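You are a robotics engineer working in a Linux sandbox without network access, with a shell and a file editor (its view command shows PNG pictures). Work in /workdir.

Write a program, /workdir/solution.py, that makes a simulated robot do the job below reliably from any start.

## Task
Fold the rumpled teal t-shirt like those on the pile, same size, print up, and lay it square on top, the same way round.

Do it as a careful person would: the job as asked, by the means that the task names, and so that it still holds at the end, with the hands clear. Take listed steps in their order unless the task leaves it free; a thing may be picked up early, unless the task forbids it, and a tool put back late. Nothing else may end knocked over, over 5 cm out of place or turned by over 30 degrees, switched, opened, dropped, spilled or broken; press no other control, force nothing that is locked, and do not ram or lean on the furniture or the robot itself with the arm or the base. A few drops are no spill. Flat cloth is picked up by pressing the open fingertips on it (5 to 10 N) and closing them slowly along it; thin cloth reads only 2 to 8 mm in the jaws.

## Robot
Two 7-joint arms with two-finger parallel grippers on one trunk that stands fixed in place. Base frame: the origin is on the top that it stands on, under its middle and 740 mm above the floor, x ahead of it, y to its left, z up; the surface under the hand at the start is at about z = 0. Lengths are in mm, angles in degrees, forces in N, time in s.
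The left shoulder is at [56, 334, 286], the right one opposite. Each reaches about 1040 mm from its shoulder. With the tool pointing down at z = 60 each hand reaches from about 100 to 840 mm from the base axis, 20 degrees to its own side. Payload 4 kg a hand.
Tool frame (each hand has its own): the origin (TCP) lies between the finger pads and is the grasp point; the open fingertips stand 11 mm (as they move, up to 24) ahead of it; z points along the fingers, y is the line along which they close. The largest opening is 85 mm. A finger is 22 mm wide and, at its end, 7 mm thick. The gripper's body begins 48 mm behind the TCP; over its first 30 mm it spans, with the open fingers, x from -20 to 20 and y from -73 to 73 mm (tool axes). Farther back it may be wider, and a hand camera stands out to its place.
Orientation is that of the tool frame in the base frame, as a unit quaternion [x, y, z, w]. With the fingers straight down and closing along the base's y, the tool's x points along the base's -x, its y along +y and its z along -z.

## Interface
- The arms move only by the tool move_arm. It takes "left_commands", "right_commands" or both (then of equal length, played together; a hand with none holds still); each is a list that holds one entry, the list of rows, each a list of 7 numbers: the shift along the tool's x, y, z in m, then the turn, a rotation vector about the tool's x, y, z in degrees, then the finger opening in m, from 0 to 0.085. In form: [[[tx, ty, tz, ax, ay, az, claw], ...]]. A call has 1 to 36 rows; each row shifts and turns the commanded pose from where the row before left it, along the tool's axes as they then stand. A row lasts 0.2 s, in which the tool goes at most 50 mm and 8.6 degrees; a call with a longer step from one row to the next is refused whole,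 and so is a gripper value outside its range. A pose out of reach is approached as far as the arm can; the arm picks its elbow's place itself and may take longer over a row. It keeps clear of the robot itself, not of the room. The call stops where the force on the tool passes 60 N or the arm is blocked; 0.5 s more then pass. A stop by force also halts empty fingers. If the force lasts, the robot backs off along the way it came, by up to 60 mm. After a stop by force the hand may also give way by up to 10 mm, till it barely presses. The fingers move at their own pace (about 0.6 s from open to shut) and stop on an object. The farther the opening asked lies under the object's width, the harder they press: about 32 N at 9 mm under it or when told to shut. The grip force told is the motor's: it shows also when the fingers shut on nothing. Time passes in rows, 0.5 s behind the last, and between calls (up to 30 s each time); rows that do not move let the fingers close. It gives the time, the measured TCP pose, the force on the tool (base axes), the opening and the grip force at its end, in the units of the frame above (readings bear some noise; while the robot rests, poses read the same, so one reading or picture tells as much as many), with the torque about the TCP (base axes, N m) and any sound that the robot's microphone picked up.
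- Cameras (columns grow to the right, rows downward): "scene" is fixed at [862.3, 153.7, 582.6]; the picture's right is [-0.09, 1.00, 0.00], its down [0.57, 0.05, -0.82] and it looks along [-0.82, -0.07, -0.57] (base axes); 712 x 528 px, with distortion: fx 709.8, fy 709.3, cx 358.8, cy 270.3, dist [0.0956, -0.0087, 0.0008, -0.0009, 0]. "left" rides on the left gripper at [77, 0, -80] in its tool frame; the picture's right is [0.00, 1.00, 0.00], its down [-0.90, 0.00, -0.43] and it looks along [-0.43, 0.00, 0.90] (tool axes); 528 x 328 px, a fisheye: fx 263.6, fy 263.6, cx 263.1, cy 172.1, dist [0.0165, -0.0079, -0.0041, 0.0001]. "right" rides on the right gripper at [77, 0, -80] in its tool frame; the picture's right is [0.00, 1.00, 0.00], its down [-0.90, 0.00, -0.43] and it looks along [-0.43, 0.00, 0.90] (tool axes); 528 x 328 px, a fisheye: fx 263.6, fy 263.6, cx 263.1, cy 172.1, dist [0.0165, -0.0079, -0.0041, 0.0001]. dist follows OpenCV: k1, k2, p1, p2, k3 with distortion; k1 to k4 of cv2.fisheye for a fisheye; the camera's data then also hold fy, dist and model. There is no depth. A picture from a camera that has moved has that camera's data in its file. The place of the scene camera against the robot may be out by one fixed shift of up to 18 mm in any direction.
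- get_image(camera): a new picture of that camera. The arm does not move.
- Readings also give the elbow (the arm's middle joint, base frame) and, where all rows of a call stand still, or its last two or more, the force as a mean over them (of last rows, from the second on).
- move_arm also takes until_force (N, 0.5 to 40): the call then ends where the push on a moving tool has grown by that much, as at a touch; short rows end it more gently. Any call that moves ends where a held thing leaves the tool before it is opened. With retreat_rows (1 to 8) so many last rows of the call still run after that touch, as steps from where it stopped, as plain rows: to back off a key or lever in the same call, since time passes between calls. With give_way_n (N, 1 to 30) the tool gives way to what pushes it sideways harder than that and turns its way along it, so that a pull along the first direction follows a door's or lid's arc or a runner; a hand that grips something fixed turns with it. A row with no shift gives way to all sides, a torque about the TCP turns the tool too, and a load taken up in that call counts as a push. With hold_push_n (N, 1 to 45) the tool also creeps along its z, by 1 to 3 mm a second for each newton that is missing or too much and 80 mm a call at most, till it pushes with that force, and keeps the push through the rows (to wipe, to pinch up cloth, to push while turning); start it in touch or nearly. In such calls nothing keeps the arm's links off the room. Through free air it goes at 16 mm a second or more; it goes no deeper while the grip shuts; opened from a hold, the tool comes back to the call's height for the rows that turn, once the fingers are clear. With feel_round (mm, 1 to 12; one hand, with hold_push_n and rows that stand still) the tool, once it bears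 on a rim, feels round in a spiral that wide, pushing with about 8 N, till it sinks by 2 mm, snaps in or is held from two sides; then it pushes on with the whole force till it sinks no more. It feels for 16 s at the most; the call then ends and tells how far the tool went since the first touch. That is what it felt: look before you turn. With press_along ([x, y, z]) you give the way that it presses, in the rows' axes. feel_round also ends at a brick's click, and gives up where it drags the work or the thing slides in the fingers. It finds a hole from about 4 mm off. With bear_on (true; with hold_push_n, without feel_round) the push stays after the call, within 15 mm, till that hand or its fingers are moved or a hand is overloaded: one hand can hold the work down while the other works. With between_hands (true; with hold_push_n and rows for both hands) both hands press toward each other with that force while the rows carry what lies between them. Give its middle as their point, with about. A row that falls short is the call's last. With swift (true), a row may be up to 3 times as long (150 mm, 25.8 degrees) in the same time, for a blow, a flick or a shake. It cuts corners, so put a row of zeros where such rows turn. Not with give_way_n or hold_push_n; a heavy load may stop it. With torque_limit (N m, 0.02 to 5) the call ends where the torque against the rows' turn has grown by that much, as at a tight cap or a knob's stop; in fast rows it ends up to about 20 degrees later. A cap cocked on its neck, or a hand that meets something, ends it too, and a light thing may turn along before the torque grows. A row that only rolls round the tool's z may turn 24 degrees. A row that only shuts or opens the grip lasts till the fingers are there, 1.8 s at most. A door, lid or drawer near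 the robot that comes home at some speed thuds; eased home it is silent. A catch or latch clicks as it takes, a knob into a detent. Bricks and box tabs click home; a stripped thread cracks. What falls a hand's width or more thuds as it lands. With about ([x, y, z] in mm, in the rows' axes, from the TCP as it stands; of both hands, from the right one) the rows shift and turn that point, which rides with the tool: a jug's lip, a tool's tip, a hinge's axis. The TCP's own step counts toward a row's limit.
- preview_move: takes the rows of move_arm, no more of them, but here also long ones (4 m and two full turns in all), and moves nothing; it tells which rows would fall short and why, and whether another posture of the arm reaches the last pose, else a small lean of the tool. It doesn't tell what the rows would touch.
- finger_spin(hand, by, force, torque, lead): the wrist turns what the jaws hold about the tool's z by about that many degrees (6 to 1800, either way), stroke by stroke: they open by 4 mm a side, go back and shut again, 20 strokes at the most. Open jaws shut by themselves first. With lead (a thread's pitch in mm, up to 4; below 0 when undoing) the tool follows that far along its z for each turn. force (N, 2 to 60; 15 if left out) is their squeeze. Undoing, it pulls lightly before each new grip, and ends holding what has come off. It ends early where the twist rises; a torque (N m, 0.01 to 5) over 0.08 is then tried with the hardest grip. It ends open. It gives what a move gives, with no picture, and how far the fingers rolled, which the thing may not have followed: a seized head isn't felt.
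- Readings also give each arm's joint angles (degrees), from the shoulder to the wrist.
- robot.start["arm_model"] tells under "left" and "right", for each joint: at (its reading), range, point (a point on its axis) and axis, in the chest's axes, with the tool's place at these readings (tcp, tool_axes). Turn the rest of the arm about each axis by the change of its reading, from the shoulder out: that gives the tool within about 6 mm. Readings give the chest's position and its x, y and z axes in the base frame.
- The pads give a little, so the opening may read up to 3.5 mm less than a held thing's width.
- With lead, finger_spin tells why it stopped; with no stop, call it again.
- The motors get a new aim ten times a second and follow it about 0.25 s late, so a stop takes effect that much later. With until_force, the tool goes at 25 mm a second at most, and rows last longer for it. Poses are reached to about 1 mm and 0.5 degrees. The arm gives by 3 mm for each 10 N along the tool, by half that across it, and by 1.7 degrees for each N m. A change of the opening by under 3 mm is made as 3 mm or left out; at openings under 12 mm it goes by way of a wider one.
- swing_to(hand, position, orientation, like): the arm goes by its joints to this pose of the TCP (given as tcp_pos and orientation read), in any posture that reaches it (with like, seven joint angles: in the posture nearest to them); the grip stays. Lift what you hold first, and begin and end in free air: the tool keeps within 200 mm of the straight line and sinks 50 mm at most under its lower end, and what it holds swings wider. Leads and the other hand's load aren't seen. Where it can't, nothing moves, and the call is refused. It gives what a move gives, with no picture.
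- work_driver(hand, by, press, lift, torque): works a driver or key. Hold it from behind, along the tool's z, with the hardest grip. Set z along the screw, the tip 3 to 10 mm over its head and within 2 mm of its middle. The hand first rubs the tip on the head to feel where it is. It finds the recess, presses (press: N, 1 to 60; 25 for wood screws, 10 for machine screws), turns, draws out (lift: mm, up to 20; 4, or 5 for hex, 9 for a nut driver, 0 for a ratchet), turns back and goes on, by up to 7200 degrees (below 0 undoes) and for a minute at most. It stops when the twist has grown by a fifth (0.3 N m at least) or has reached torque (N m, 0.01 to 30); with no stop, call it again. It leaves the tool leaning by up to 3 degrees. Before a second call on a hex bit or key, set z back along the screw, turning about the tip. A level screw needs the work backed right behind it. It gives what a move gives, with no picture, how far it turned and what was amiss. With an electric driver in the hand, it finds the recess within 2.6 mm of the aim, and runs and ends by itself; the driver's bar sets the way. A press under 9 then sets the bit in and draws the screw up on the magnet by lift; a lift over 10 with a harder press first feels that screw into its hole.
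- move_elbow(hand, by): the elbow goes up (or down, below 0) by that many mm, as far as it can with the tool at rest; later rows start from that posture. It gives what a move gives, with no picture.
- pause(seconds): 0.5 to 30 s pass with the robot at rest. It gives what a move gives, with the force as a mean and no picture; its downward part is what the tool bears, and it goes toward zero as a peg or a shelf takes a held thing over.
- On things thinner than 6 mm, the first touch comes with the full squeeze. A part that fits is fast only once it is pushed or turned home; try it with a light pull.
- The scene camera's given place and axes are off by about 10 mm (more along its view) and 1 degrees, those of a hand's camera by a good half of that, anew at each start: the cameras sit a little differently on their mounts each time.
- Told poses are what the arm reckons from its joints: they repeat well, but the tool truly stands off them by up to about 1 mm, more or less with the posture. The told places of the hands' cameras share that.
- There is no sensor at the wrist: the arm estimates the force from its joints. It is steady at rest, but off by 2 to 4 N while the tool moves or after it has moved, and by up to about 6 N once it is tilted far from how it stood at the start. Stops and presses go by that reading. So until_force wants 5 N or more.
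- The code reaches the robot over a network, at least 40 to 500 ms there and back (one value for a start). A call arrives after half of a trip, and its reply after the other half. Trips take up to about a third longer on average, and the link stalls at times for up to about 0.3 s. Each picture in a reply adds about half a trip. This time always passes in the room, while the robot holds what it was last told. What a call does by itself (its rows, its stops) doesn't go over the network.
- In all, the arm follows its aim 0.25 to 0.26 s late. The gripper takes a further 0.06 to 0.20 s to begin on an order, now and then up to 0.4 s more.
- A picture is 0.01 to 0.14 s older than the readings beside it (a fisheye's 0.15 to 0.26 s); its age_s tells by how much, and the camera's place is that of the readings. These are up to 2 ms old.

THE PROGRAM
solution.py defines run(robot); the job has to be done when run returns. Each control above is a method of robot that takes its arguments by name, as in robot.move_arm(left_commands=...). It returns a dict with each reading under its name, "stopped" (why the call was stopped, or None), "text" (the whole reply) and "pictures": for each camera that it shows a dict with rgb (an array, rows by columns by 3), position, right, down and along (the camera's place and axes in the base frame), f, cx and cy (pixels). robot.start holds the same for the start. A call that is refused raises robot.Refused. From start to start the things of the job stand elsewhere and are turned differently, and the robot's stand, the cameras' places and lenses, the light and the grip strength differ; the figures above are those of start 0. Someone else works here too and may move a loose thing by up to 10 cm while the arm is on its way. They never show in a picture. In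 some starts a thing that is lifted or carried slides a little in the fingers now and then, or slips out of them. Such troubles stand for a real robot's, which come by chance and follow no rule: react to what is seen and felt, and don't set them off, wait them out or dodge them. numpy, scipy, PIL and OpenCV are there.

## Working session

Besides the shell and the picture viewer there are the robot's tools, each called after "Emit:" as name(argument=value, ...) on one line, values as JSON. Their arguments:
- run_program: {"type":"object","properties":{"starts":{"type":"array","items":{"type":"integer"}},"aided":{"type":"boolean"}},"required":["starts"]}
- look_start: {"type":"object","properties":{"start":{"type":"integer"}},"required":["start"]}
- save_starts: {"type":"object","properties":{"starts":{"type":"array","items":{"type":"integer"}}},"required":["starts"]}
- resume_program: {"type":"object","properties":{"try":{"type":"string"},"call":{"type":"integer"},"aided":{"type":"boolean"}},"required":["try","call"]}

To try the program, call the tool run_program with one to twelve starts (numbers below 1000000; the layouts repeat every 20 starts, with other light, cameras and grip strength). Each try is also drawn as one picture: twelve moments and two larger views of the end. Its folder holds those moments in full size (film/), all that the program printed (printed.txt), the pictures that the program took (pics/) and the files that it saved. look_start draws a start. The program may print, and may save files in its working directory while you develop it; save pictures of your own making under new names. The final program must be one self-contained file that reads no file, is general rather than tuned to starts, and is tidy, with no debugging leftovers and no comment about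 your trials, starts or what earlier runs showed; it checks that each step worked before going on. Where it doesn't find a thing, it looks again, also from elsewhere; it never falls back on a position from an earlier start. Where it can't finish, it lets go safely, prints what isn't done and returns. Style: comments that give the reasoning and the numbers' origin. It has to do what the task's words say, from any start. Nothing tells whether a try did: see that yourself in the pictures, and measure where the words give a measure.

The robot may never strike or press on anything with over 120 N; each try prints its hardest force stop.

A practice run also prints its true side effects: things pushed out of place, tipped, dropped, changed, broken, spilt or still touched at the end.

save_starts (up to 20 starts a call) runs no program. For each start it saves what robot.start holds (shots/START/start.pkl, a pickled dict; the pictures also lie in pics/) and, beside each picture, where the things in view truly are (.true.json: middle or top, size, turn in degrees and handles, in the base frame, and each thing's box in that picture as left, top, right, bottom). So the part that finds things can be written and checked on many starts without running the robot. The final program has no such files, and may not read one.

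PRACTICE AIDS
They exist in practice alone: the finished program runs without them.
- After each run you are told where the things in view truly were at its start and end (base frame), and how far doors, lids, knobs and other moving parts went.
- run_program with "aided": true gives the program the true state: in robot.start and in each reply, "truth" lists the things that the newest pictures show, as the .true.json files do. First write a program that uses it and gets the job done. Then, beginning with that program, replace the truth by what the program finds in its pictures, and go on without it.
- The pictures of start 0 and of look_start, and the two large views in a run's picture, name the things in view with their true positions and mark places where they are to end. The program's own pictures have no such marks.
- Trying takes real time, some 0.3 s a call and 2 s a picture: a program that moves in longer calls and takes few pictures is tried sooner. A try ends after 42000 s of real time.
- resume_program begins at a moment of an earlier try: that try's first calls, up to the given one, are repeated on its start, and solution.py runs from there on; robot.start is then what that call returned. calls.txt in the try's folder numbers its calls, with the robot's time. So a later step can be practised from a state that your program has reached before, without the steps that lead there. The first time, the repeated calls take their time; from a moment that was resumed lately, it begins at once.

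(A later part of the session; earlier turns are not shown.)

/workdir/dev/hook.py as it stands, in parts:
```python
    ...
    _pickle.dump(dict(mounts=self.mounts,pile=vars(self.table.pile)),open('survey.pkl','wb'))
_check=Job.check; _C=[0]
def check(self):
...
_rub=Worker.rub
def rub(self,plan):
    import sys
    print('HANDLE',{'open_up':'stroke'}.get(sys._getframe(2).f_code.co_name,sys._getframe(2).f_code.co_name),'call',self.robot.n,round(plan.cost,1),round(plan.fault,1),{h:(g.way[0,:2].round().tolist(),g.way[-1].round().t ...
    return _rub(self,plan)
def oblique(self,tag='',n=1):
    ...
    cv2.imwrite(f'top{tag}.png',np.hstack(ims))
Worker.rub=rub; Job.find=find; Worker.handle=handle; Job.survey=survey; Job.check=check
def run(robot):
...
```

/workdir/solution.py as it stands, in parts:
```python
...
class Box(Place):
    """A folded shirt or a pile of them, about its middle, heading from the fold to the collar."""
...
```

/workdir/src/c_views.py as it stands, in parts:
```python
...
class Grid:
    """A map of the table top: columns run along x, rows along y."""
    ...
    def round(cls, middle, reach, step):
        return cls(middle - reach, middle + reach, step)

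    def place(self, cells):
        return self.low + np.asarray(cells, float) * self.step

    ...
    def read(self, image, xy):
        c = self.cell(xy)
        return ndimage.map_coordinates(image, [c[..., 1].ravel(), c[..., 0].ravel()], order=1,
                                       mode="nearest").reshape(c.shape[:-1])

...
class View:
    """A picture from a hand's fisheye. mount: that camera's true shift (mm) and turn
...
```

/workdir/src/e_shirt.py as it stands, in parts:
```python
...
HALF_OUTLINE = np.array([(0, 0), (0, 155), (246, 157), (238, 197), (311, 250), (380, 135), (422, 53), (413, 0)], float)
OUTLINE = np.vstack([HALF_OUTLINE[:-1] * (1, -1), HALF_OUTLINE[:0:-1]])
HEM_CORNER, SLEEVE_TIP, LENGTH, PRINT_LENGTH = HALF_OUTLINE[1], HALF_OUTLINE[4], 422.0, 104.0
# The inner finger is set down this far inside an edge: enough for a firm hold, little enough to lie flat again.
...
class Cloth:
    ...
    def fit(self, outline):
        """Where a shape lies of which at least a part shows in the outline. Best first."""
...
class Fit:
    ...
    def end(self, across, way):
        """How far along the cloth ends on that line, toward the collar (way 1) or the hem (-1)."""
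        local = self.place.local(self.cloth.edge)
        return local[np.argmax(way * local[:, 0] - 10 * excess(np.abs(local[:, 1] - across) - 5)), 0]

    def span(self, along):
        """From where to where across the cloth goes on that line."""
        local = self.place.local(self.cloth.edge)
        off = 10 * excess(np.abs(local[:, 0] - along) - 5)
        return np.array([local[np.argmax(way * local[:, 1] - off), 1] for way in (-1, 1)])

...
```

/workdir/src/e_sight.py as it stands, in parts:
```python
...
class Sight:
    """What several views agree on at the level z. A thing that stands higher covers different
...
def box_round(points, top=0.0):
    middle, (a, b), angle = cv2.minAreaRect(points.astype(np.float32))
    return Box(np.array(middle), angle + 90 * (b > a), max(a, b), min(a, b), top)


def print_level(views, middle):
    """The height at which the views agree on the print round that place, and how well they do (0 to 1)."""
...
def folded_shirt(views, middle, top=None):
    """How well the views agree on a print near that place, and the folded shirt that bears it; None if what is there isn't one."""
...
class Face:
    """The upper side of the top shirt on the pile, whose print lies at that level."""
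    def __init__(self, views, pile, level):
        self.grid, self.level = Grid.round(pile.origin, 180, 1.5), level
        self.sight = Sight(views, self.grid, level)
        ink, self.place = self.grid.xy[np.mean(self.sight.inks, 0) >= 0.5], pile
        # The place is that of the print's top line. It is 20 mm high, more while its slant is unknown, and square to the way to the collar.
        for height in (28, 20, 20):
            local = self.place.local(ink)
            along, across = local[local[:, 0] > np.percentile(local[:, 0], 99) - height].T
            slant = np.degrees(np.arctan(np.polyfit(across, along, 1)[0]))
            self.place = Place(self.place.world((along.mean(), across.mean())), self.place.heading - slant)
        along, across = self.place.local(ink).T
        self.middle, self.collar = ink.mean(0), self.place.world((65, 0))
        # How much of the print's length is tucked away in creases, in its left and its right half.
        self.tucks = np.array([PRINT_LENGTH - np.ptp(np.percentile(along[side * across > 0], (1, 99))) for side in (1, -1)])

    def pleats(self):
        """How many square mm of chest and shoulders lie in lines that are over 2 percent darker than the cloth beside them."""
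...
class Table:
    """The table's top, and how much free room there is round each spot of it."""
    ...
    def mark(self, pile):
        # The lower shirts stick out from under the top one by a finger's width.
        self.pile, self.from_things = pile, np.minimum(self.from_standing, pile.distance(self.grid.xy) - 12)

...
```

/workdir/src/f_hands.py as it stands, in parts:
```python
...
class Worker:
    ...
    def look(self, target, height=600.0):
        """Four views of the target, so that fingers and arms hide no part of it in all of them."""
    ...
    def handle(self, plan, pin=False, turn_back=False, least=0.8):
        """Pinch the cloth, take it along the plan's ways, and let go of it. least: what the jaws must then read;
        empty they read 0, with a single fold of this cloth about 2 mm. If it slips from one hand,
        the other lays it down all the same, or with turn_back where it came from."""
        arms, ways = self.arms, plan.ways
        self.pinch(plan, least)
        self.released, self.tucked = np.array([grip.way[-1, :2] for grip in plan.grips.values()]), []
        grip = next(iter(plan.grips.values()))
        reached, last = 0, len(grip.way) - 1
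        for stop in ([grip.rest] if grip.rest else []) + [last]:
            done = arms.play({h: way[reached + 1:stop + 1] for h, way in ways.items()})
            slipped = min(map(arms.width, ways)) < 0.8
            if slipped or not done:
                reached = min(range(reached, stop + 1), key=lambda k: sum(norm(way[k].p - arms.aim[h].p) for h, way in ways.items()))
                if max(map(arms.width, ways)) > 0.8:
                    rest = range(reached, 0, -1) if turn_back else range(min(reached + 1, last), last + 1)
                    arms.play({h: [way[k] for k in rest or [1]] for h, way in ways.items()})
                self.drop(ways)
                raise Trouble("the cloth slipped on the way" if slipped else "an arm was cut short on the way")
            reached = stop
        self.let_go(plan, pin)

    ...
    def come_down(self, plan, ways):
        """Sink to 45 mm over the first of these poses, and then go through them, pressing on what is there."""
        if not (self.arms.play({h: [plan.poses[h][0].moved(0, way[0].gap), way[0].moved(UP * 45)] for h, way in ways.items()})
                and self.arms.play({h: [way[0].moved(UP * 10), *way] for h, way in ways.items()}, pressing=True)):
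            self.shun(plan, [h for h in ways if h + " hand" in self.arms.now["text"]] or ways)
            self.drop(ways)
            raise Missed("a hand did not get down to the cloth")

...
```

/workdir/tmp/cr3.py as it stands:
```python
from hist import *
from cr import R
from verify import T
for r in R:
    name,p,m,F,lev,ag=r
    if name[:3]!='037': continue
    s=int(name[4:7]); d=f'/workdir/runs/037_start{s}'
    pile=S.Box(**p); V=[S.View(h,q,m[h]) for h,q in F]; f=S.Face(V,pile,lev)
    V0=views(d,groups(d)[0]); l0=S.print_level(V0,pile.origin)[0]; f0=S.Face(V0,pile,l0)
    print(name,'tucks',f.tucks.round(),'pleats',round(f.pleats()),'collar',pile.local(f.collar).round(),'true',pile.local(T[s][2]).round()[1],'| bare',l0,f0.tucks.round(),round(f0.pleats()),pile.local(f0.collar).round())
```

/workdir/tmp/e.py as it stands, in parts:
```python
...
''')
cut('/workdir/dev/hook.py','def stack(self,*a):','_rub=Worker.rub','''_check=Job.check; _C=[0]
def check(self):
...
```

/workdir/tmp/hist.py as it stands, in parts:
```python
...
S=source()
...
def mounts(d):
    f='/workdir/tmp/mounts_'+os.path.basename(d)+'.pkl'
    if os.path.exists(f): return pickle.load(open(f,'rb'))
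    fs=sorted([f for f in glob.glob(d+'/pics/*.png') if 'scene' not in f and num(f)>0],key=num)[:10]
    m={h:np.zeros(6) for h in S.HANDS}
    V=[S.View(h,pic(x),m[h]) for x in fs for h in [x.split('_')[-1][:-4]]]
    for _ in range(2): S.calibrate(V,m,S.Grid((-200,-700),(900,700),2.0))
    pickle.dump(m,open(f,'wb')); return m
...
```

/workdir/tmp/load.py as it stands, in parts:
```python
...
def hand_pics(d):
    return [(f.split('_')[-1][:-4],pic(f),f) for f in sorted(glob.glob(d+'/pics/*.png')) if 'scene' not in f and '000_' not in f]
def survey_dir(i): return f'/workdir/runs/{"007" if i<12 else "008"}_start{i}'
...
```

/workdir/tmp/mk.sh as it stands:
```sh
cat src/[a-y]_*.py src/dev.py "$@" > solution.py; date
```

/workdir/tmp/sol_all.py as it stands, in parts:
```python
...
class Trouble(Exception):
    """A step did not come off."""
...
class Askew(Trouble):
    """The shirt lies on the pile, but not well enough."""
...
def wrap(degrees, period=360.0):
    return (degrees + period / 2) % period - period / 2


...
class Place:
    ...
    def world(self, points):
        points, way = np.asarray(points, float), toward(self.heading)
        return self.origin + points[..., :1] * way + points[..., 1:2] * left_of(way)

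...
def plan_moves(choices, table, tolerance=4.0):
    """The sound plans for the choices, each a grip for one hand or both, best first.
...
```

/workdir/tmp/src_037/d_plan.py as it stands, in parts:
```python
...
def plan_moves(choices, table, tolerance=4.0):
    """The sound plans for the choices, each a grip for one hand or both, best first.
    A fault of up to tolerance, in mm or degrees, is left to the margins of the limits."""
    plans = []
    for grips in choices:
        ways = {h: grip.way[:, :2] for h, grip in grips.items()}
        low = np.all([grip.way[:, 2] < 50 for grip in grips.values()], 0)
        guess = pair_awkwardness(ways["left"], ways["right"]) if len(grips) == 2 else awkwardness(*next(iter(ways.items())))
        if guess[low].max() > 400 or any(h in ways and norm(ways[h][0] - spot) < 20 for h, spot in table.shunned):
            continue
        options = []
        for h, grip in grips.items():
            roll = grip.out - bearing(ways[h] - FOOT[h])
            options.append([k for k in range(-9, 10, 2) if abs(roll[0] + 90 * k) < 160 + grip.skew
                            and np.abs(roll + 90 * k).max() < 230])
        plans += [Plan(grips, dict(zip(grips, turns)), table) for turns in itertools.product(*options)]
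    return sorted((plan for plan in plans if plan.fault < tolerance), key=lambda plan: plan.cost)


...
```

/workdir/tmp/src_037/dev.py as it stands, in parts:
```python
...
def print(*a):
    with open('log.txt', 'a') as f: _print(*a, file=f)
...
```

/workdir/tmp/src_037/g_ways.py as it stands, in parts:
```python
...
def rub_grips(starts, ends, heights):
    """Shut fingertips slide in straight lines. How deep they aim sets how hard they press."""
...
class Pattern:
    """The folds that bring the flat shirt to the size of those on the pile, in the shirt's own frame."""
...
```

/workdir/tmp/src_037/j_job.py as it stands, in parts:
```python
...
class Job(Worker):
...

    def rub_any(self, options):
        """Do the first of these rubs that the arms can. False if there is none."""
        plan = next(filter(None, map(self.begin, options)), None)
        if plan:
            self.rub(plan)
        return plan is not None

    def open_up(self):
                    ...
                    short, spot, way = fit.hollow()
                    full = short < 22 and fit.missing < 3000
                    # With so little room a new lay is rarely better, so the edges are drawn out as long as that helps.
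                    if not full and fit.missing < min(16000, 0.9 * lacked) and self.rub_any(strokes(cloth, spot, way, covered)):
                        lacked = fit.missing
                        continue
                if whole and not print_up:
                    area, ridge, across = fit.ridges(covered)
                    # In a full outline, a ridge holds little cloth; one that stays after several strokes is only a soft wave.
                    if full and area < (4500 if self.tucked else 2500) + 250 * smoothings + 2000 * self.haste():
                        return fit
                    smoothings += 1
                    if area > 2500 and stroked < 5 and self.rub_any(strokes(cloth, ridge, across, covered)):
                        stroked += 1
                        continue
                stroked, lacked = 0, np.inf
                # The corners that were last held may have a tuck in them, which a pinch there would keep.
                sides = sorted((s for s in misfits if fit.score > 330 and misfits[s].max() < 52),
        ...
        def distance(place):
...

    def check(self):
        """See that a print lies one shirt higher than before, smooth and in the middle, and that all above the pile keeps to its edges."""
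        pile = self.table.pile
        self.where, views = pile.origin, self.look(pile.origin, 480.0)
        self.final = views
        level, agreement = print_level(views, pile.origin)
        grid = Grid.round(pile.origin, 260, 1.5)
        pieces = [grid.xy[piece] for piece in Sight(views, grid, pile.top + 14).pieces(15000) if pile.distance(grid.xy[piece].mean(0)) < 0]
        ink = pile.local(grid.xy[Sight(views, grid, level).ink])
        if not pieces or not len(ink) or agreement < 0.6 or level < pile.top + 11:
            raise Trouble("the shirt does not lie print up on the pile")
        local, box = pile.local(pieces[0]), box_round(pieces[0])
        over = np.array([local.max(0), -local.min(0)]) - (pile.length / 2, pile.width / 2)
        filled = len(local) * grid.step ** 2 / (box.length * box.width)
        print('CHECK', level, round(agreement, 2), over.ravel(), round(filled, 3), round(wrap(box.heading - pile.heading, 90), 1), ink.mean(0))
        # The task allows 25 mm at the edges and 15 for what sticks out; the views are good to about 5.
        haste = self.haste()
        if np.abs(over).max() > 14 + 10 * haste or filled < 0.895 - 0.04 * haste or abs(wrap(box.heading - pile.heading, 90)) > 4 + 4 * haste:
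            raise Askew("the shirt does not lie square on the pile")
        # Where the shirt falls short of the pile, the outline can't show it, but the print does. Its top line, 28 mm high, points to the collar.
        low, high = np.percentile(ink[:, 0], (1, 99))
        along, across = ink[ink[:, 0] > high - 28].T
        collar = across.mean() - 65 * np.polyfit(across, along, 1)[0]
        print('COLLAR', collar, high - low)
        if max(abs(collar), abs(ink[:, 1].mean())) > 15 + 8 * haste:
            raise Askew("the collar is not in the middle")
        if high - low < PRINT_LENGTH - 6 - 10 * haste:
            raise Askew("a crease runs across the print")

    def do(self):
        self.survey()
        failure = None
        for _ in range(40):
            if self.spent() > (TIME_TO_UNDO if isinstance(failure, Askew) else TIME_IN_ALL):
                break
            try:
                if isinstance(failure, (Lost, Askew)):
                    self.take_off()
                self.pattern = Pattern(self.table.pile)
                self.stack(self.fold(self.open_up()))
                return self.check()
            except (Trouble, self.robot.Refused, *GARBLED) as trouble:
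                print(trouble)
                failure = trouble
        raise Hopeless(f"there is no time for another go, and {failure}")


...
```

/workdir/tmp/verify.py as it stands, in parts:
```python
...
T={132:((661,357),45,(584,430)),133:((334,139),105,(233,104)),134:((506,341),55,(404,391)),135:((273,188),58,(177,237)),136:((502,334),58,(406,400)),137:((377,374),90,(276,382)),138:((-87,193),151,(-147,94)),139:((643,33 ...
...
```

```bash
cd /workdir; export OMP_NUM_THREADS=1; python3 - <<'EOF'
p='/workdir/src/j_job.py'; s=open(p).read()
a,b=s.index('    def check(self):'),s.index('    def do(self):')
new='''    def see_face(self):
        """See that a print lies one shirt higher than before and in the middle, and that all above the pile keeps to its edges."""
        pile = self.table.pile
        self.where, views = pile.origin, self.look(pile.origin, 480.0)
        self.final = views
        level, agreement = print_level(views, pile.origin)
        grid = Grid.round(pile.origin, 260, 1.5)
        pieces = [grid.xy[piece] for piece in Sight(views, grid, pile.top + 14).pieces(15000) if pile.distance(grid.xy[piece].mean(0)) < 0]
        if not pieces or agreement < 0.6 or level < pile.top + 11:
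            raise Trouble("the shirt does not lie print up on the pile")
        local, box = pile.local(pieces[0]), box_round(pieces[0])
        over = np.array([local.max(0), -local.min(0)]) - (pile.length / 2, pile.width / 2)
        filled = len(local) * grid.step ** 2 / (box.length * box.width)
        face, haste = Face(views, pile, level), self.haste()
        print('CHECK', level, round(agreement, 2), over.ravel(), round(filled, 3), round(wrap(box.heading - pile.heading, 90), 1), pile.local([face.middle, face.collar]).ravel(), face.tucks, round(face.pleats()))
        # The task allows 25 mm at the edges and 15 for what sticks out; the views are good to about 5.
        if np.abs(over).max() > 14 + 10 * haste or filled < 0.895 - 0.04 * haste or abs(wrap(box.heading - pile.heading, 90)) > 4 + 4 * haste:
            raise Askew("the shirt does not lie square on the pile")
        # Where the shirt falls short of the pile, the outline can't show it, but the print does.
        if np.abs(pile.local([face.middle, face.collar])[:, 1]).max() > 15 + 8 * haste:
            raise Askew("the collar is not in the middle")
        return face

    def finish(self):
        """See that the shirt lies well on the pile. The fingers that laid it down may have left a tuck behind them: that is drawn out."""
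        face = self.see_face()
        # The soft waves in a smooth shirt take up to 6 mm from the print, and its specks cover up to 120 square mm.
        if face.tucks.max() > 7 and self.rub_any([self.pattern.untuck(self.table.pile, face.tucks)], sink=24.0):
            face = self.see_face()
        if face.tucks.max() > 11 + 2 * self.haste() or face.pleats() > 150 + 40 * self.haste():
            raise Askew("the shirt on the pile is creased")

'''
s=s[:a]+new+s[b:]
s=s.replace("return self.check()","return self.finish()")
s=s.replace('''    def rub_any(self, options):''','''    def rub_any(self, options, sink=0.0):''').replace("            self.rub(plan)\n","            self.rub(plan, sink)\n")
old='''                    # In a full outline, a ridge holds little cloth; one that stays after several strokes is only a soft wave.
                    if full and area <'''
new='''                    # A pleat on the underside hardly shows, but it takes some 20 mm from the length up to that side of the collar.
                    full &= fit.length() > LENGTH - 11 - 6 * self.haste()
                    # In a full outline, a ridge holds little cloth; one that stays after several strokes is only a soft wave.
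                    if full and area <'''
assert old in s; s=s.replace(old,new); open(p,'w').write(s)

p='/workdir/src/e_shirt.py'; s=open(p).read()
s=s.replace("HEM_CORNER, SLEEVE_TIP, LENGTH, PRINT_LENGTH = HALF_OUTLINE[1], HALF_OUTLINE[4], 422.0, 104.0","HEM_CORNER, SLEEVE_TIP, (LENGTH, HALF_COLLAR), PRINT_LENGTH = HALF_OUTLINE[1], HALF_OUTLINE[4], HALF_OUTLINE[6], 104.0")
s=s.replace('''    def span(self, along):''','''    def length(self):
        """From the hem to the collar's side, on the side where that is shorter."""
        return min(self.end(across, 1) - self.end(across, -1) for across in (HALF_COLLAR, -HALF_COLLAR))

    def span(self, along):''',1); open(p,'w').write(s)

p='/workdir/src/g_ways.py'; s=open(p).read()
s+='''
    def untuck(self, pile, tucks):
        """Draw the top shirt's fold end outward by what is tucked away behind it on each side. The fingers stay
        20 mm or more inside the pile's edge, where the lower shirts bear them."""
        starts = np.column_stack([np.full(2, 36 - pile.length / 2), self.SPREAD])
        return rub_grips(pile.world(starts), pile.world(starts - np.outer(np.clip(tucks, 3, 16), (1, 0))), [pile.top + 26] * 2)
'''
open(p,'w').write(s)
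p='/workdir/src/e_sight.py'; s=open(p).read()
s=s.replace("        self.middle, self.collar = ink.mean(0), self.place.world((65, 0))","        # The collar's front is 45 mm beyond that line.\n        self.middle, self.collar = ink.mean(0), self.place.world((45, 0))"); open(p,'w').write(s)

p='/workdir/dev/hook.py'; s=open(p).read()
s=s.replace("_check=Job.check","_check=Job.see_face").replace("Job.check=check","Job.see_face=check").replace("def rub(self,plan):","def rub(self,plan,sink=0.):").replace("return _rub(self,plan)","return _rub(self,plan,sink)")
open(p,'w').write(s)
open('/workdir/dev/x9.py','w').write('''
CAP=4200
def finish(self):
    pile=self.table.pile
    for k in range(3):
        try: self.see_face()
        except Askew as e: print('ASKEW',e)
        face=Face(self.final,pile,print_level(self.final,pile.origin)[0])
        if k==2 or (k and face.tucks.max()<6): break
        if not self.rub_any([self.pattern.untuck(pile,np.maximum(face.tucks,6.))],sink=24.): print('NO PLAN'); break
Job.finish=finish
''')
EOF
cd tmp; python3 cr3.py 2>&1 | cut -c1-75; cat > ut.py <<'EOF'
from hist import *
import time
for i in range(20):
    d=survey_dir(i); m=mounts(d); V=[S.View(h,p,m[h]) for h,p,f in hand_pics(d)[:10]]; T=S.Table(V)
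    found=[e for piece in T.pieces for e in [S.folded_shirt(V,piece.mean(0))] if e[1] is not None]; pile=max(found,key=lambda e:e[0])[1]; T.mark(pile)
    gap=min([pile.distance(p).min() for p in T.pieces if pile.distance(p.mean(0))>0] or [-1])
    P=S.plan_moves(S.Pattern(pile).untuck(pile,np.array([12.,9.])),T,30.)
    print(i,'gap',round(gap),[(round(p.cost),round(p.fault,1)) for p in P[:2]])
EOF
python3 ut.py 2>&1 | tail -22 | cut -c1-150
```

```text
037_132_223 tucks [8. 7.] pleats 0 collar [57. 17.] true 3.0 | bare 58.0 [-
037_132_537 tucks [-2.  0.] pleats 16 collar [61.  5.] true 3.0 | bare 58.0
037_133_308 tucks [11.  7.] pleats 81 collar [53. 11.] true 8.0 | bare 56.0
037_134_294 tucks [12.  9.] pleats 0 collar [57. 16.] true 18.0 | bare 54.0
037_135_319 tucks [17. 12.] pleats 141 collar [54. 20.] true 9.0 | bare 54.
037_135_686 tucks [15. 13.] pleats 204 collar [63. 14.] true 9.0 | bare 54.
037_136_493 tucks [4. 3.] pleats 22 collar [62. -4.] true -5.0 | bare 54.0 
037_137_299 tucks [5. 4.] pleats 20 collar [ 49. -11.] true -8.0 | bare 54.
037_137_540 tucks [5. 6.] pleats 23 collar [55. -4.] true -8.0 | bare 54.0 
037_138_222 tucks [4. 2.] pleats 426 collar [ 51. -14.] true -4.0 | bare 60
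037_138_475 tucks [2. 3.] pleats 10 collar [66.  0.] true -4.0 | bare 60.0 
037_139_265 tucks [5. 3.] pleats 8 collar [52.  7.] true 4.0 | bare 58.0 [-
037_140_263 tucks [5. 5.] pleats 1 collar [54. -7.] true 4.0 | bare 60.0 [-
037_140_537 tucks [4. 8.] pleats 19 collar [62.  4.] true 4.0 | bare 60.0 [
037_140_698 tucks [3. 3.] pleats 0 collar [59.  7.] true 4.0 | bare 60.0 [-
037_141_321 tucks [-1. -1.] pleats 32 collar [54. 11.] true 13.0 | bare 54.
037_142_287 tucks [2. 1.] pleats 78 collar [63.  5.] true 6.0 | bare 56.0 [
037_143_381 tucks [7. 8.] pleats 240 collar [64. -2.] true -2.0 | bare 56.0
Traceback (most recent call last):
  File "/workdir/tmp/ut.py", line 4, in <module>
    d=survey_dir(i); m=mounts(d); V=[S.View(h,p,m[h]) for h,p,f in hand_pics(d)[:10]]; T=S.Table(V)
                                                                                         ~~~~~~~^^^
  File "sol_all", line 912, in __init__
sol.Trouble: no table in sight
```

```bash
cd /workdir/tmp; export OMP_NUM_THREADS=1; ls ../runs/007_start0/pics | wc -l; sed -i 's/for i in range(20):/for i in range(132,144):/; s/d=survey_dir(i)/d=f"\/workdir\/runs\/037_start{i}"/' ut.py; python3 ut.py 2>&1 | tail -22 | cut -c1-150; cd ..; bash tmp/mk.sh dev/hook.py dev/x9.py; python -m pyflakes solution.py | head
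```

```text
0
Traceback (most recent call last):
  File "/workdir/tmp/ut.py", line 7, in <module>
    P=S.plan_moves(S.Pattern(pile).untuck(pile,np.array([12.,9.])),T,30.)
  File "sol_all", line 598, in plan_moves
ValueError: zero-size array to reduction operation maximum which has no identity
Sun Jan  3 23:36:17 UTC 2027ls: cannot access '../runs/007_start0/pics': No such file or directory
python3.13: No module named pyflakes
```

```bash
cd /workdir/tmp; export OMP_NUM_THREADS=1; sed -i 's/guess\[low\].max() > 400/guess[low].max(initial=0) > 400/' ../src/d_plan.py; python3 ut.py 2>&1 | tail -22 | cut -c1-150; cd ..; bash tmp/mk.sh dev/hook.py dev/x9.py
```

```text
132 gap 180 [(2, 0.1), (3, 0.1)]
133 gap 138 [(0, 0.0), (0, 0.0)]
134 gap 106 [(0, 0.1), (1, 0.0)]
135 gap 51 [(0, 0.0), (1, 0.0)]
136 gap 169 [(0, 0.0), (1, 0.1)]
137 gap 126 [(0, 0.1), (0, 0.1)]
138 gap 80 [(2, 0.2), (2, 0.2)]
139 gap 158 [(2, 0.1), (2, 0.1)]
140 gap 87 [(0, 0.0), (1, 0.1)]
141 gap 178 [(0, 0.0), (1, 0.0)]
142 gap 175 [(0, 0.0), (0, 0.0)]
143 gap 180 [(0, 0.0), (1, 0.0)]
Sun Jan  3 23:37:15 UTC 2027
```

Emit:
run_program(starts=[133,134,135,143,138,275], aided=true)

```text
start 133: the program ran to its end; ended at 1380 s after 430 calls; force stops 0; side effects: none; picture: runs/039_start133/film.png
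truly, at the start (base frame, mm): toddler t-shirt middle [401.0, -206.0, 26.0], its own corners (two of the hem, then the upper outer ends) [[384.0, -197.0, 1.0], [410.0, -259.0, 1.0], [427.0, -298.0, 5.0], [346.0, -124.0, 1.0]], the middle of its top edge [385.0, -320.0, 1.0], 24% lying open; folded toddler t-shirt middle [334.0, 139.0, 52.0], turned 105.0 degrees; folded toddler t-shirt middle [323.0, 136.0, 31.0], turned 106.0 degrees; folded toddler t-shirt middle [330.0, 131.0, 10.0], turned 103.0 degrees
truly, at the end (base frame, mm): toddler t-shirt middle [344.0, 141.0, 74.0], its own corners (two of the hem, then the upper outer ends) [[277.0, 61.0, 66.0], [249.0, 159.0, 67.0], [297.0, 83.0, 85.0], [286.0, 167.0, 76.0]], the middle of its top edge [228.0, 113.0, 64.0], 29% lying open

start 134: the program ran to its end; ended at 1283 s after 416 calls; force stops 0; side effects: none; picture: runs/039_start134/film.png
truly, at the start (base frame, mm): toddler t-shirt middle [329.0, 67.0, 26.0], its own corners (two of the hem, then the upper outer ends) [[329.0, 85.0, 1.0], [288.0, 33.0, 1.0], [263.0, -1.0, 5.0], [373.0, 155.0, 1.0]], the middle of its top edge [222.0, 23.0, 1.0], 24% lying open; folded toddler t-shirt middle [506.0, 341.0, 52.0], turned 55.0 degrees; folded toddler t-shirt middle [494.0, 346.0, 31.0], turned 56.0 degrees; folded toddler t-shirt middle [495.0, 338.0, 10.0], turned 53.0 degrees; size sign middle [367.0, 651.0, 45.0], turned 45.0 degrees
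truly, at the end (base frame, mm): toddler t-shirt middle [514.0, 336.0, 74.0], its own corners (two of the hem, then the upper outer ends) [[402.0, 330.0, 65.0], [478.0, 428.0, 64.0], [444.0, 327.0, 83.0], [503.0, 392.0, 73.0]], the middle of its top edge [420.0, 410.0, 64.0], 30% lying open; size sign middle [367.0, 651.0, 45.0], turned 45.0 degrees

start 135: the program ran to its end; ended at 585 s after 199 calls; force stops 0; side effects: none; picture: runs/039_start135/film.png
truly, at the start (base frame, mm): toddler t-shirt middle [168.0, -49.0, 26.0], its own corners (two of the hem, then the upper outer ends) [[160.0, -32.0, 1.0], [144.0, -97.0, 1.0], [135.0, -138.0, 5.0], [171.0, 50.0, 1.0]], the middle of its top edge [89.0, -133.0, 1.0], 24% lying open; folded toddler t-shirt middle [273.0, 188.0, 52.0], turned 58.0 degrees; folded toddler t-shirt middle [262.0, 193.0, 31.0], turned 59.0 degrees; folded toddler t-shirt middle [263.0, 184.0, 10.0], turned 56.0 degrees
truly, at the end (base frame, mm): toddler t-shirt middle [281.0, 175.0, 73.0], its own corners (two of the hem, then the upper outer ends) [[182.0, 128.0, 52.0], [239.0, 271.0, 66.0], [225.0, 170.0, 67.0], [223.0, 199.0, 81.0]], the middle of its top edge [184.0, 253.0, 64.0], 31% lying open; size sign middle [191.0, 545.0, 45.0], turned 45.0 degrees

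start 143: the program ran to its end; ended at 1189 s after 397 calls; force stops 0; side effects: none; picture: runs/039_start143/film.png
truly, at the start (base frame, mm): toddler t-shirt middle [290.0, -35.0, 26.0], its own corners (two of the hem, then the upper outer ends) [[286.0, -17.0, 1.0], [257.0, -77.0, 1.0], [240.0, -116.0, 5.0], [313.0, 61.0, 1.0]], the middle of its top edge [195.0, -100.0, 1.0], 23% lying open; folded toddler t-shirt middle [600.0, 193.0, 52.0], turned 43.0 degrees; folded toddler t-shirt middle [594.0, 203.0, 31.0], turned 45.0 degrees; folded toddler t-shirt middle [596.0, 196.0, 10.0], turned 42.0 degrees
truly, at the end (base frame, mm): toddler t-shirt middle [612.0, 186.0, 76.0], its own corners (two of the hem, then the upper outer ends) [[530.0, 217.0, 68.0], [594.0, 270.0, 72.0], [567.0, 179.0, 80.0], [637.0, 256.0, 80.0]], the middle of its top edge [535.0, 286.0, 64.0], 27% lying open; size sign middle [332.0, 545.0, 45.0], turned 45.0 degrees

start 138: the program ran to its end; ended at 658 s after 217 calls; force stops 0; side effects: none; picture: runs/039_start138/film.png
truly, at the start (base frame, mm): toddler t-shirt middle [210.0, 70.0, 26.0], its own corners (two of the hem, then the upper outer ends) [[191.0, 70.0, 1.0], [243.0, 29.0, 1.0], [276.0, 3.0, 5.0], [122.0, 116.0, 1.0]], the middle of its top edge [251.0, -37.0, 1.0], 24% lying open
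truly, at the end (base frame, mm): toddler t-shirt middle [-77.0, 213.0, 75.0], its own corners (two of the hem, then the upper outer ends) [[-71.0, 111.0, 71.0], [-152.0, 147.0, 72.0], [-72.0, 150.0, 76.0], [-129.0, 188.0, 72.0]], the middle of its top edge [-132.0, 108.0, 64.0], 29% lying open

start 275: the program ran to its end; ended at 833 s after 288 calls; force stops 0; side effects: none; picture: runs/039_start275/film.png
truly, at the start (base frame, mm): toddler t-shirt middle [168.0, -49.0, 26.0], its own corners (two of the hem, then the upper outer ends) [[160.0, -32.0, 1.0], [144.0, -97.0, 1.0], [135.0, -138.0, 5.0], [171.0, 50.0, 1.0]], the middle of its top edge [89.0, -133.0, 1.0], 24% lying open; folded toddler t-shirt middle [273.0, 188.0, 52.0], turned 58.0 degrees; folded toddler t-shirt middle [262.0, 193.0, 31.0], turned 59.0 degrees; folded toddler t-shirt middle [263.0, 184.0, 10.0], turned 56.0 degrees
truly, at the end (base frame, mm): toddler t-shirt middle [290.0, 175.0, 75.0], its own corners (two of the hem, then the upper outer ends) [[202.0, 201.0, 69.0], [251.0, 262.0, 69.0], [236.0, 149.0, 79.0], [291.0, 238.0, 75.0]], the middle of its top edge [179.0, 222.0, 64.0], 29% lying open; size sign middle [191.0, 545.0, 45.0], turned 45.0 degrees
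```

```bash
cd /workdir; cp runs/037_start132/solution.py solution.py; for s in 133 134 135 143 138 275; do echo == $s; grep -E "^(CHECK|ASKEW|NO PLAN|TRUTH|the |a pinch)" runs/039_start$s/log.txt | cut -c1-130; done; python3 - <<'EOF'
import cv2,glob,numpy as np
rows=[]
for s in (133,134,135,143,138,275):
    ims=[cv2.imread(f)[20:-20] for f in sorted(glob.glob(f'runs/039_start{s}/top?.png'))]; ims+=[ims[0]*0]*(3-len(ims))
    r=np.hstack(ims); cv2.putText(r,str(s),(3,16),0,0.6,(0,255,255),2); rows.append(r)
cv2.imwrite('tmp/u039a.png',np.vstack(rows[:3])); cv2.imwrite('tmp/u039b.png',np.vstack(rows[3:]))
EOF
```

```text
== 133
CHECK 84.0 0.97 [14.1  7.7  0.6  7.6] 0.873 0.9 [-24.9  -3.9  59.3  -2.5] [7.2 4.5] 4
TRUTH neck [112.  -3.] 64.0 corners [[78, 58], [79, -44], [52, 44], [41, -41]] 95.0
ASKEW the shirt does not lie square on the pile
CHECK 84.0 0.97 [10.8  7.3  3.4  9.3] 0.879 0.2 [-28.   -3.8  57.8  -3.1] [4.  2.3] 8
TRUTH neck [110.  -4.] 64.0 corners [[77, 59], [78, -43], [52, 43], [40, -41]] 95.0
== 134
a pinch came up short
a pinch came up short
CHECK 82.0 0.96 [ 9.3  6.   1.9 10.6] 0.889 -0.6 [-23.4  -3.2  63.1  -5.3] [0.2 2. ] 3
TRUTH neck [111. -10.] 64.0 corners [[80, 66], [73, -58], [43, 44], [32, -43]] 98.0
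CHECK 80.0 0.97 [ 9.3  5.5  4.6 10.7] 0.893 -1.1 [-25.5  -3.3  61.6  -4.9] [-1.9 -1.1] 0
TRUTH neck [111. -10.] 64.0 corners [[80, 66], [73, -58], [43, 44], [32, -43]] 97.0
== 135
CHECK 84.0 0.96 [10.5 24.2 -2.7  9.5] 0.857 0.1 [-31.8  -3.9  50.9  -1.9] [10.8  6.6] 230
TRUTH neck [113. -10.] 64.0 corners [[47, 98], [75, -55], [33, 39], [53, 15]] 101.0
ASKEW the shirt does not lie square on the pile
CHECK 84.0 0.97 [ 8.4 24.4  7.3  9. ] 0.867 2.6 [-37.4  -2.6  48.5  -0.8] [4.2 1. ] 228
TRUTH neck [112. -10.] 64.0 corners [[47, 98], [75, -54], [33, 39], [50, 16]] 97.0
ASKEW the shirt does not lie square on the pile
== 143
CHECK 92.0 0.94 [ 8.7 -1.   2.   9.6] 0.913 -4.5 [-25.5  -0.1  57.3  -6.1] [5.8 6.4] 91
TRUTH neck [114. -18.] 64.0 corners [[65, 33], [60, -50], [12, 32], [21, -71]] 97.0
CHECK 90.0 0.95 [ 6.5 -1.1  6.3  9.9] 0.913 -3.4 [-29.2  -0.3  55.1  -6.7] [1.1 2.6] 40
TRUTH neck [112. -18.] 64.0 corners [[65, 33], [60, -50], [12, 32], [20, -72]] 97.0
== 138
CHECK 86.0 0.96 [-3.   5.  19.4  8.4] 0.892 3.5 [-41.2  -5.4  46.   -1.2] [ 0.2 -1.3] 493
TRUTH neck [98.  0.] 64.0 corners [[66, 53], [73, -36], [33, 33], [26, -35]] 103.0
ASKEW the shirt does not lie square on the pile
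NO PLAN
== 275
CHECK 88.0 0.96 [ 6.5  5.6  7.3 -0.5] 0.903 2.4 [-27.5  13.   54.7  17.7] [11.   8.7] 11
TRUTH neck [105.  17.] 64.0 corners [[72, 23], [62, -55], [18, 50], [17, -54]] 96.0
ASKEW the collar is not in the middle
CHECK 88.0 0.97 [ 3.2  6.1 12.  -0.3] 0.907 2.7 [-33.   12.5  50.6  17. ] [6.8 6. ] 0
TRUTH neck [101.  17.] 64.0 corners [[70, 22], [59, -54], [15, 50], [14, -55]] 93.0
CHECK 86.0 0.97 [ 1.1  6.6 14.  -0.8] 0.913 2.5 [-35.7  13.1  49.1  17.9] [2.7 2.7] 4
TRUTH neck [100.  17.] 64.0 corners [[69, 23], [59, -54], [13, 50], [12, -54]] 91.0
ASKEW the collar is not in the middle
```

View /workdir/tmp/u039a.png

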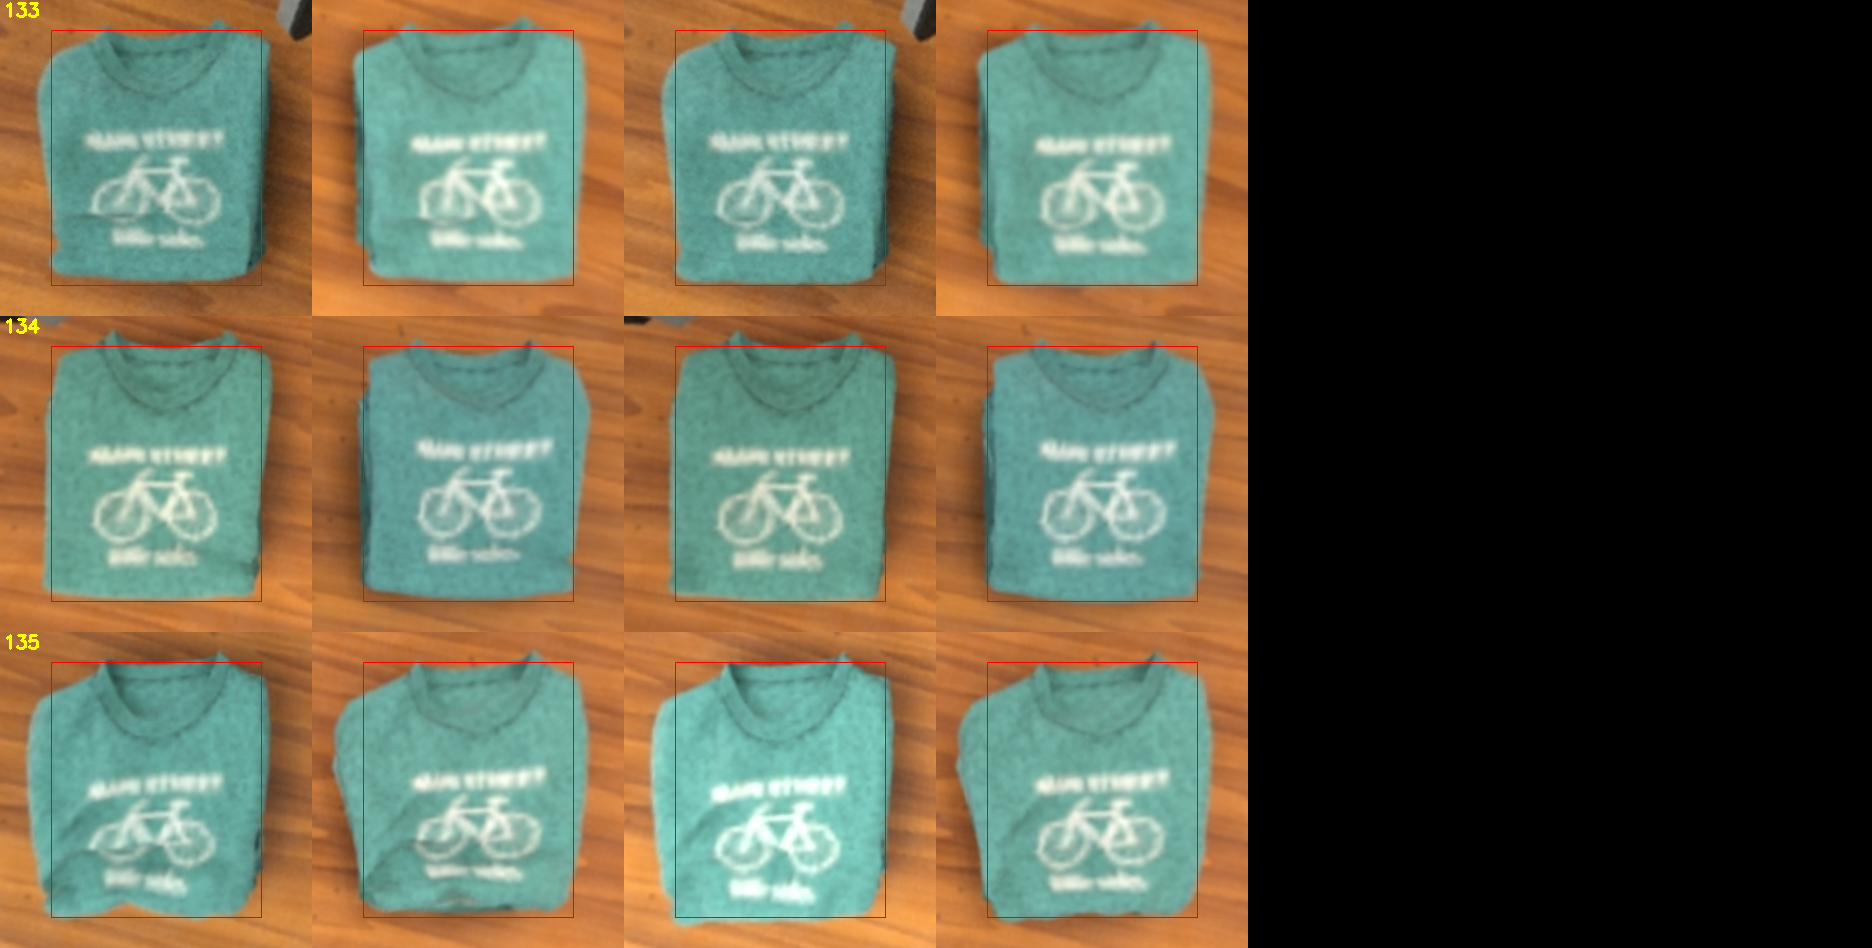

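View /workdir/tmp/u039b.png

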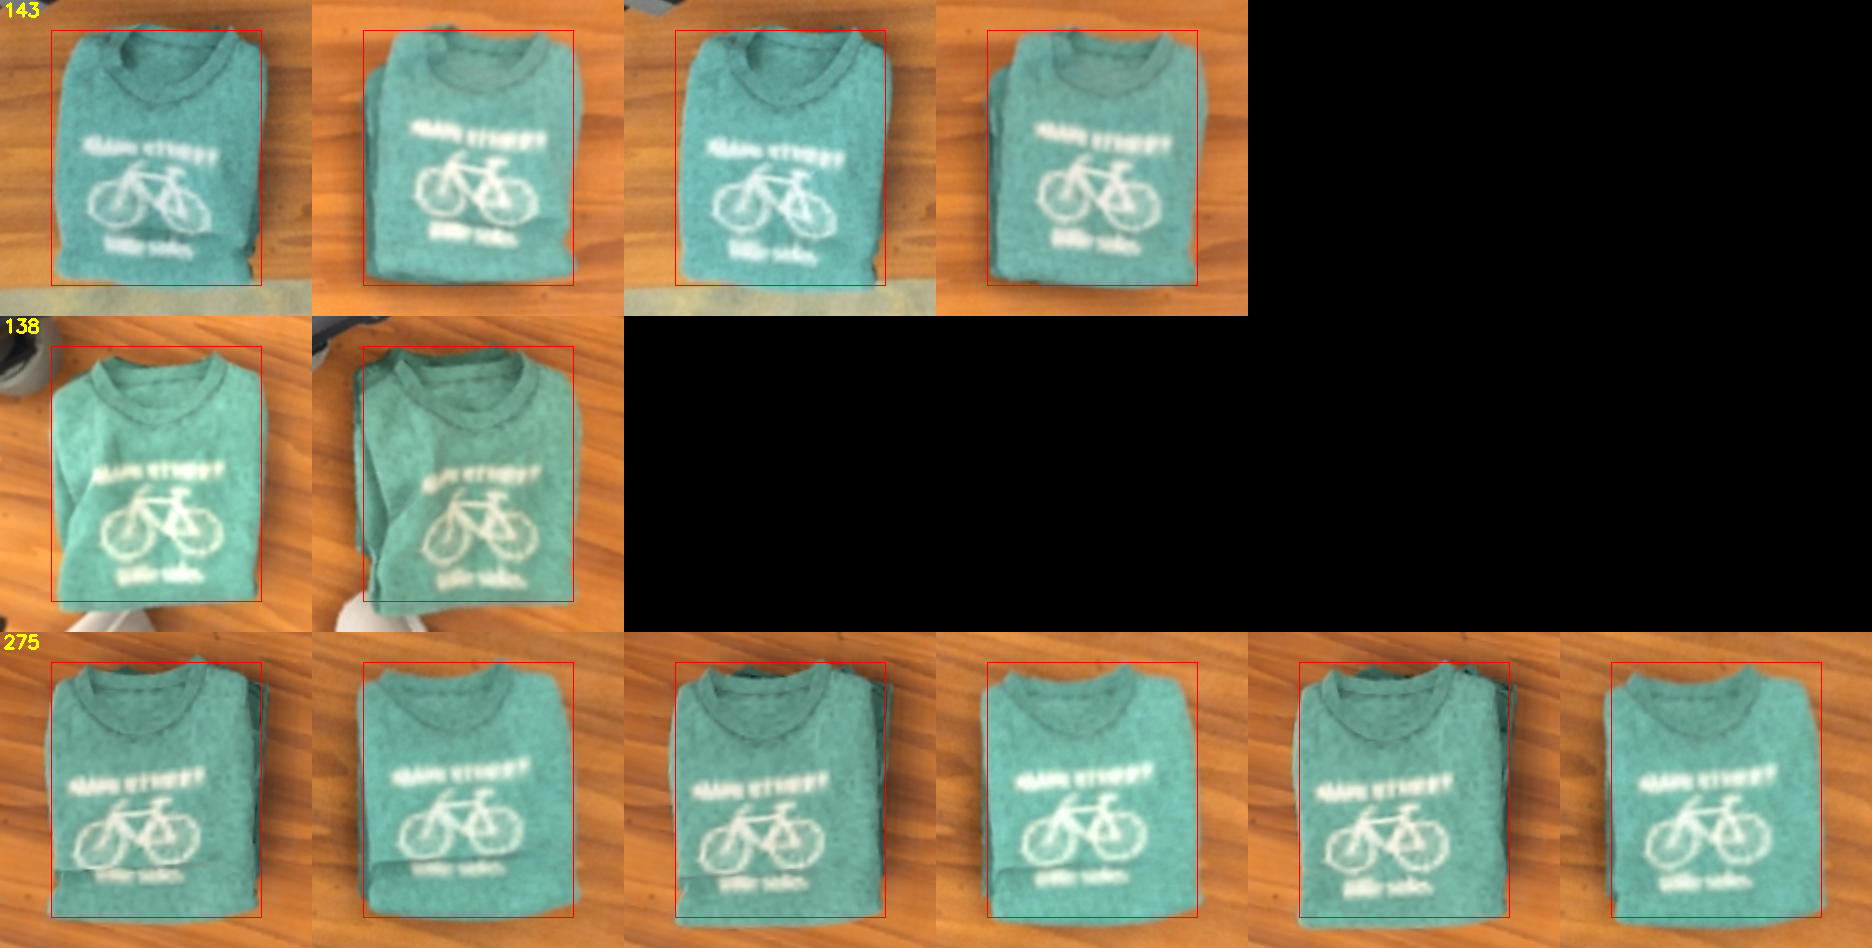

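```bash
cd /workdir; export OMP_NUM_THREADS=1; python3 - <<'EOF'
p='/workdir/src/j_job.py'; s=open(p).read()
a,b=s.index('    def see_face(self):'),s.index('    def do(self):')
new='''    def see_face(self):
        """See that a print lies on the pile, one shirt higher than before."""
        pile = self.table.pile
        self.where, views = pile.origin, self.look(pile.origin, 480.0)
        self.final = views
        level, agreement = print_level(views, pile.origin)
        if agreement < 0.6 or level < pile.top + 11:
            raise Trouble("the shirt does not lie print up on the pile")
        return Face(views, pile, level)

    def smooth(self):
        """Draw out the tuck that the fingers may leave behind them as they lay the shirt on the pile. Gives its face."""
        face = self.see_face()
        for _ in range(2):
            # Soft waves alone take up to 5 mm from the print's length.
            if face.tucks.max() < 5 or not self.rub_any([self.pattern.untuck(self.table.pile, face.tucks)], sink=24.0):
                break
            face = self.see_face()
        return face

    def check(self, face):
        """See that all above the pile keeps to its edges, that the collar is in the middle, and that the shirt is smooth."""
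        pile, haste = self.table.pile, self.haste()
        sight = Sight(face.sight.views, Grid.round(pile.origin, 260, 1.5), pile.top + 14)
        points = min((sight.grid.xy[piece] for piece in sight.pieces(15000)), key=lambda piece: pile.distance(piece.mean(0)))
        local, box = pile.local(points), box_round(points)
        over = np.array([local.max(0), -local.min(0)]) - (pile.length / 2, pile.width / 2)
        filled = len(local) * sight.grid.step ** 2 / (box.length * box.width)
        print('CHECK', face.level, over.ravel(), round(filled, 3), round(wrap(box.heading - pile.heading, 90), 1), pile.local([face.middle, face.collar]).ravel(), face.tucks, round(face.pleats()))
        # The task allows 25 mm at the edges and 15 for what sticks out; the views are good to about 5.
        if np.abs(over).max() > 14 + 10 * haste or filled < 0.895 - 0.04 * haste or abs(wrap(box.heading - pile.heading, 90)) > 4 + 4 * haste:
            raise Askew("the shirt does not lie square on the pile")
        # Where the shirt falls short of the pile, the outline can't show it, but the print does.
        if np.abs(pile.local([face.middle, face.collar])[:, 1]).max() > 15 + 8 * haste:
            raise Askew("the collar is not in the middle")
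        # Cloth that doubles over takes 10 mm or more. The specks of smooth cloth make up to 120 square mm of dark lines.
        if face.tucks.max() > 9 + 3 * haste or face.pleats() > 150 + 40 * haste:
            raise Askew("the shirt on the pile is creased")

'''
s=s[:a]+new+s[b:]
s=s.replace("return self.finish()","return self.check(self.smooth())"); open(p,'w').write(s)
p='/workdir/src/f_hands.py'; s=open(p).read()
s=s.replace('''        arms, ways = self.arms, plan.ways
        self.come_down(plan, {h: [way[0]] * 2''','''        arms, ways = self.arms, dict(plan.ways)
        self.come_down(plan, {h: [way[0]] * 2'''); open(p,'w').write(s)
p='/workdir/src/g_ways.py'; s=open(p).read()
s=s.replace('''20 mm or more inside the pile's edge, where the lower shirts bear them."""''','''20 mm or more inside the pile's edge, where the lower shirts bear them. Unpressed, the shirt is some 26 mm thick."""'''); open(p,'w').write(s)
EOF
cd tmp; cat > ck.py <<'EOF'
from hist import *
from cr import R
import types, io, contextlib
for r in R:
    name,p,m,F,lev,ag=r
    if name[:3] not in ('037','036'): continue
    j=S.Job.__new__(S.Job); j.table=types.SimpleNamespace(pile=S.Box(**p)); j.haste=lambda:0.3; j.look=lambda *a:[S.View(h,q,m[h]) for h,q in F]
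    j.pattern=S.Pattern(j.table.pile); j.rub_any=lambda o,sink: False
    with contextlib.redirect_stdout(io.StringIO()):
        try: j.check(j.smooth()); out='ok'
        except S.Trouble as e: out=str(e)
    print(name,out)
EOF
python3 ck.py 2>&1 | tail -26 | cut -c1-120; cd ..; bash tmp/fin.sh; cp -r src tmp/src_040; grep -n "print(" solution.py; diff <(cat runs/037_start132/solution.py) solution.py | grep -c '^[<>]'; awk 'length>160' solution.py | wc -l
```

```text
037_132_223 the shirt does not lie square on the pile
037_132_537 ok
037_133_308 the shirt on the pile is creased
037_134_294 the shirt on the pile is creased
037_135_319 the collar is not in the middle
037_135_686 the shirt on the pile is creased
037_136_493 the shirt does not lie square on the pile
037_137_299 the shirt does not lie square on the pile
037_137_540 ok
037_138_222 the shirt does not lie square on the pile
037_138_475 ok
037_139_265 ok
037_140_263 the shirt does not lie square on the pile
037_140_537 the shirt does not lie square on the pile
037_140_698 ok
037_141_321 ok
037_142_287 ok
037_143_381 the shirt on the pile is creased
036_255_1 ok
036_275_1 the shirt on the pile is creased
036_355_1 the shirt does not lie square on the pile
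036_395_1 the shirt does not lie square on the pile
036_415_1 the shirt does not lie square on the pile
036_435_1 the collar is not in the middle
1746 solution.py
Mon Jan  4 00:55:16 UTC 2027
1034:            print("The hands are not parked:", trouble)
1603:                print(trouble)
1646:                print(missed)
1680:                print(missed)
1733:                print(trouble)
1742:        print("The shirt lies folded on the pile.")
1744:        print("Not done:", trouble)
133
0
```

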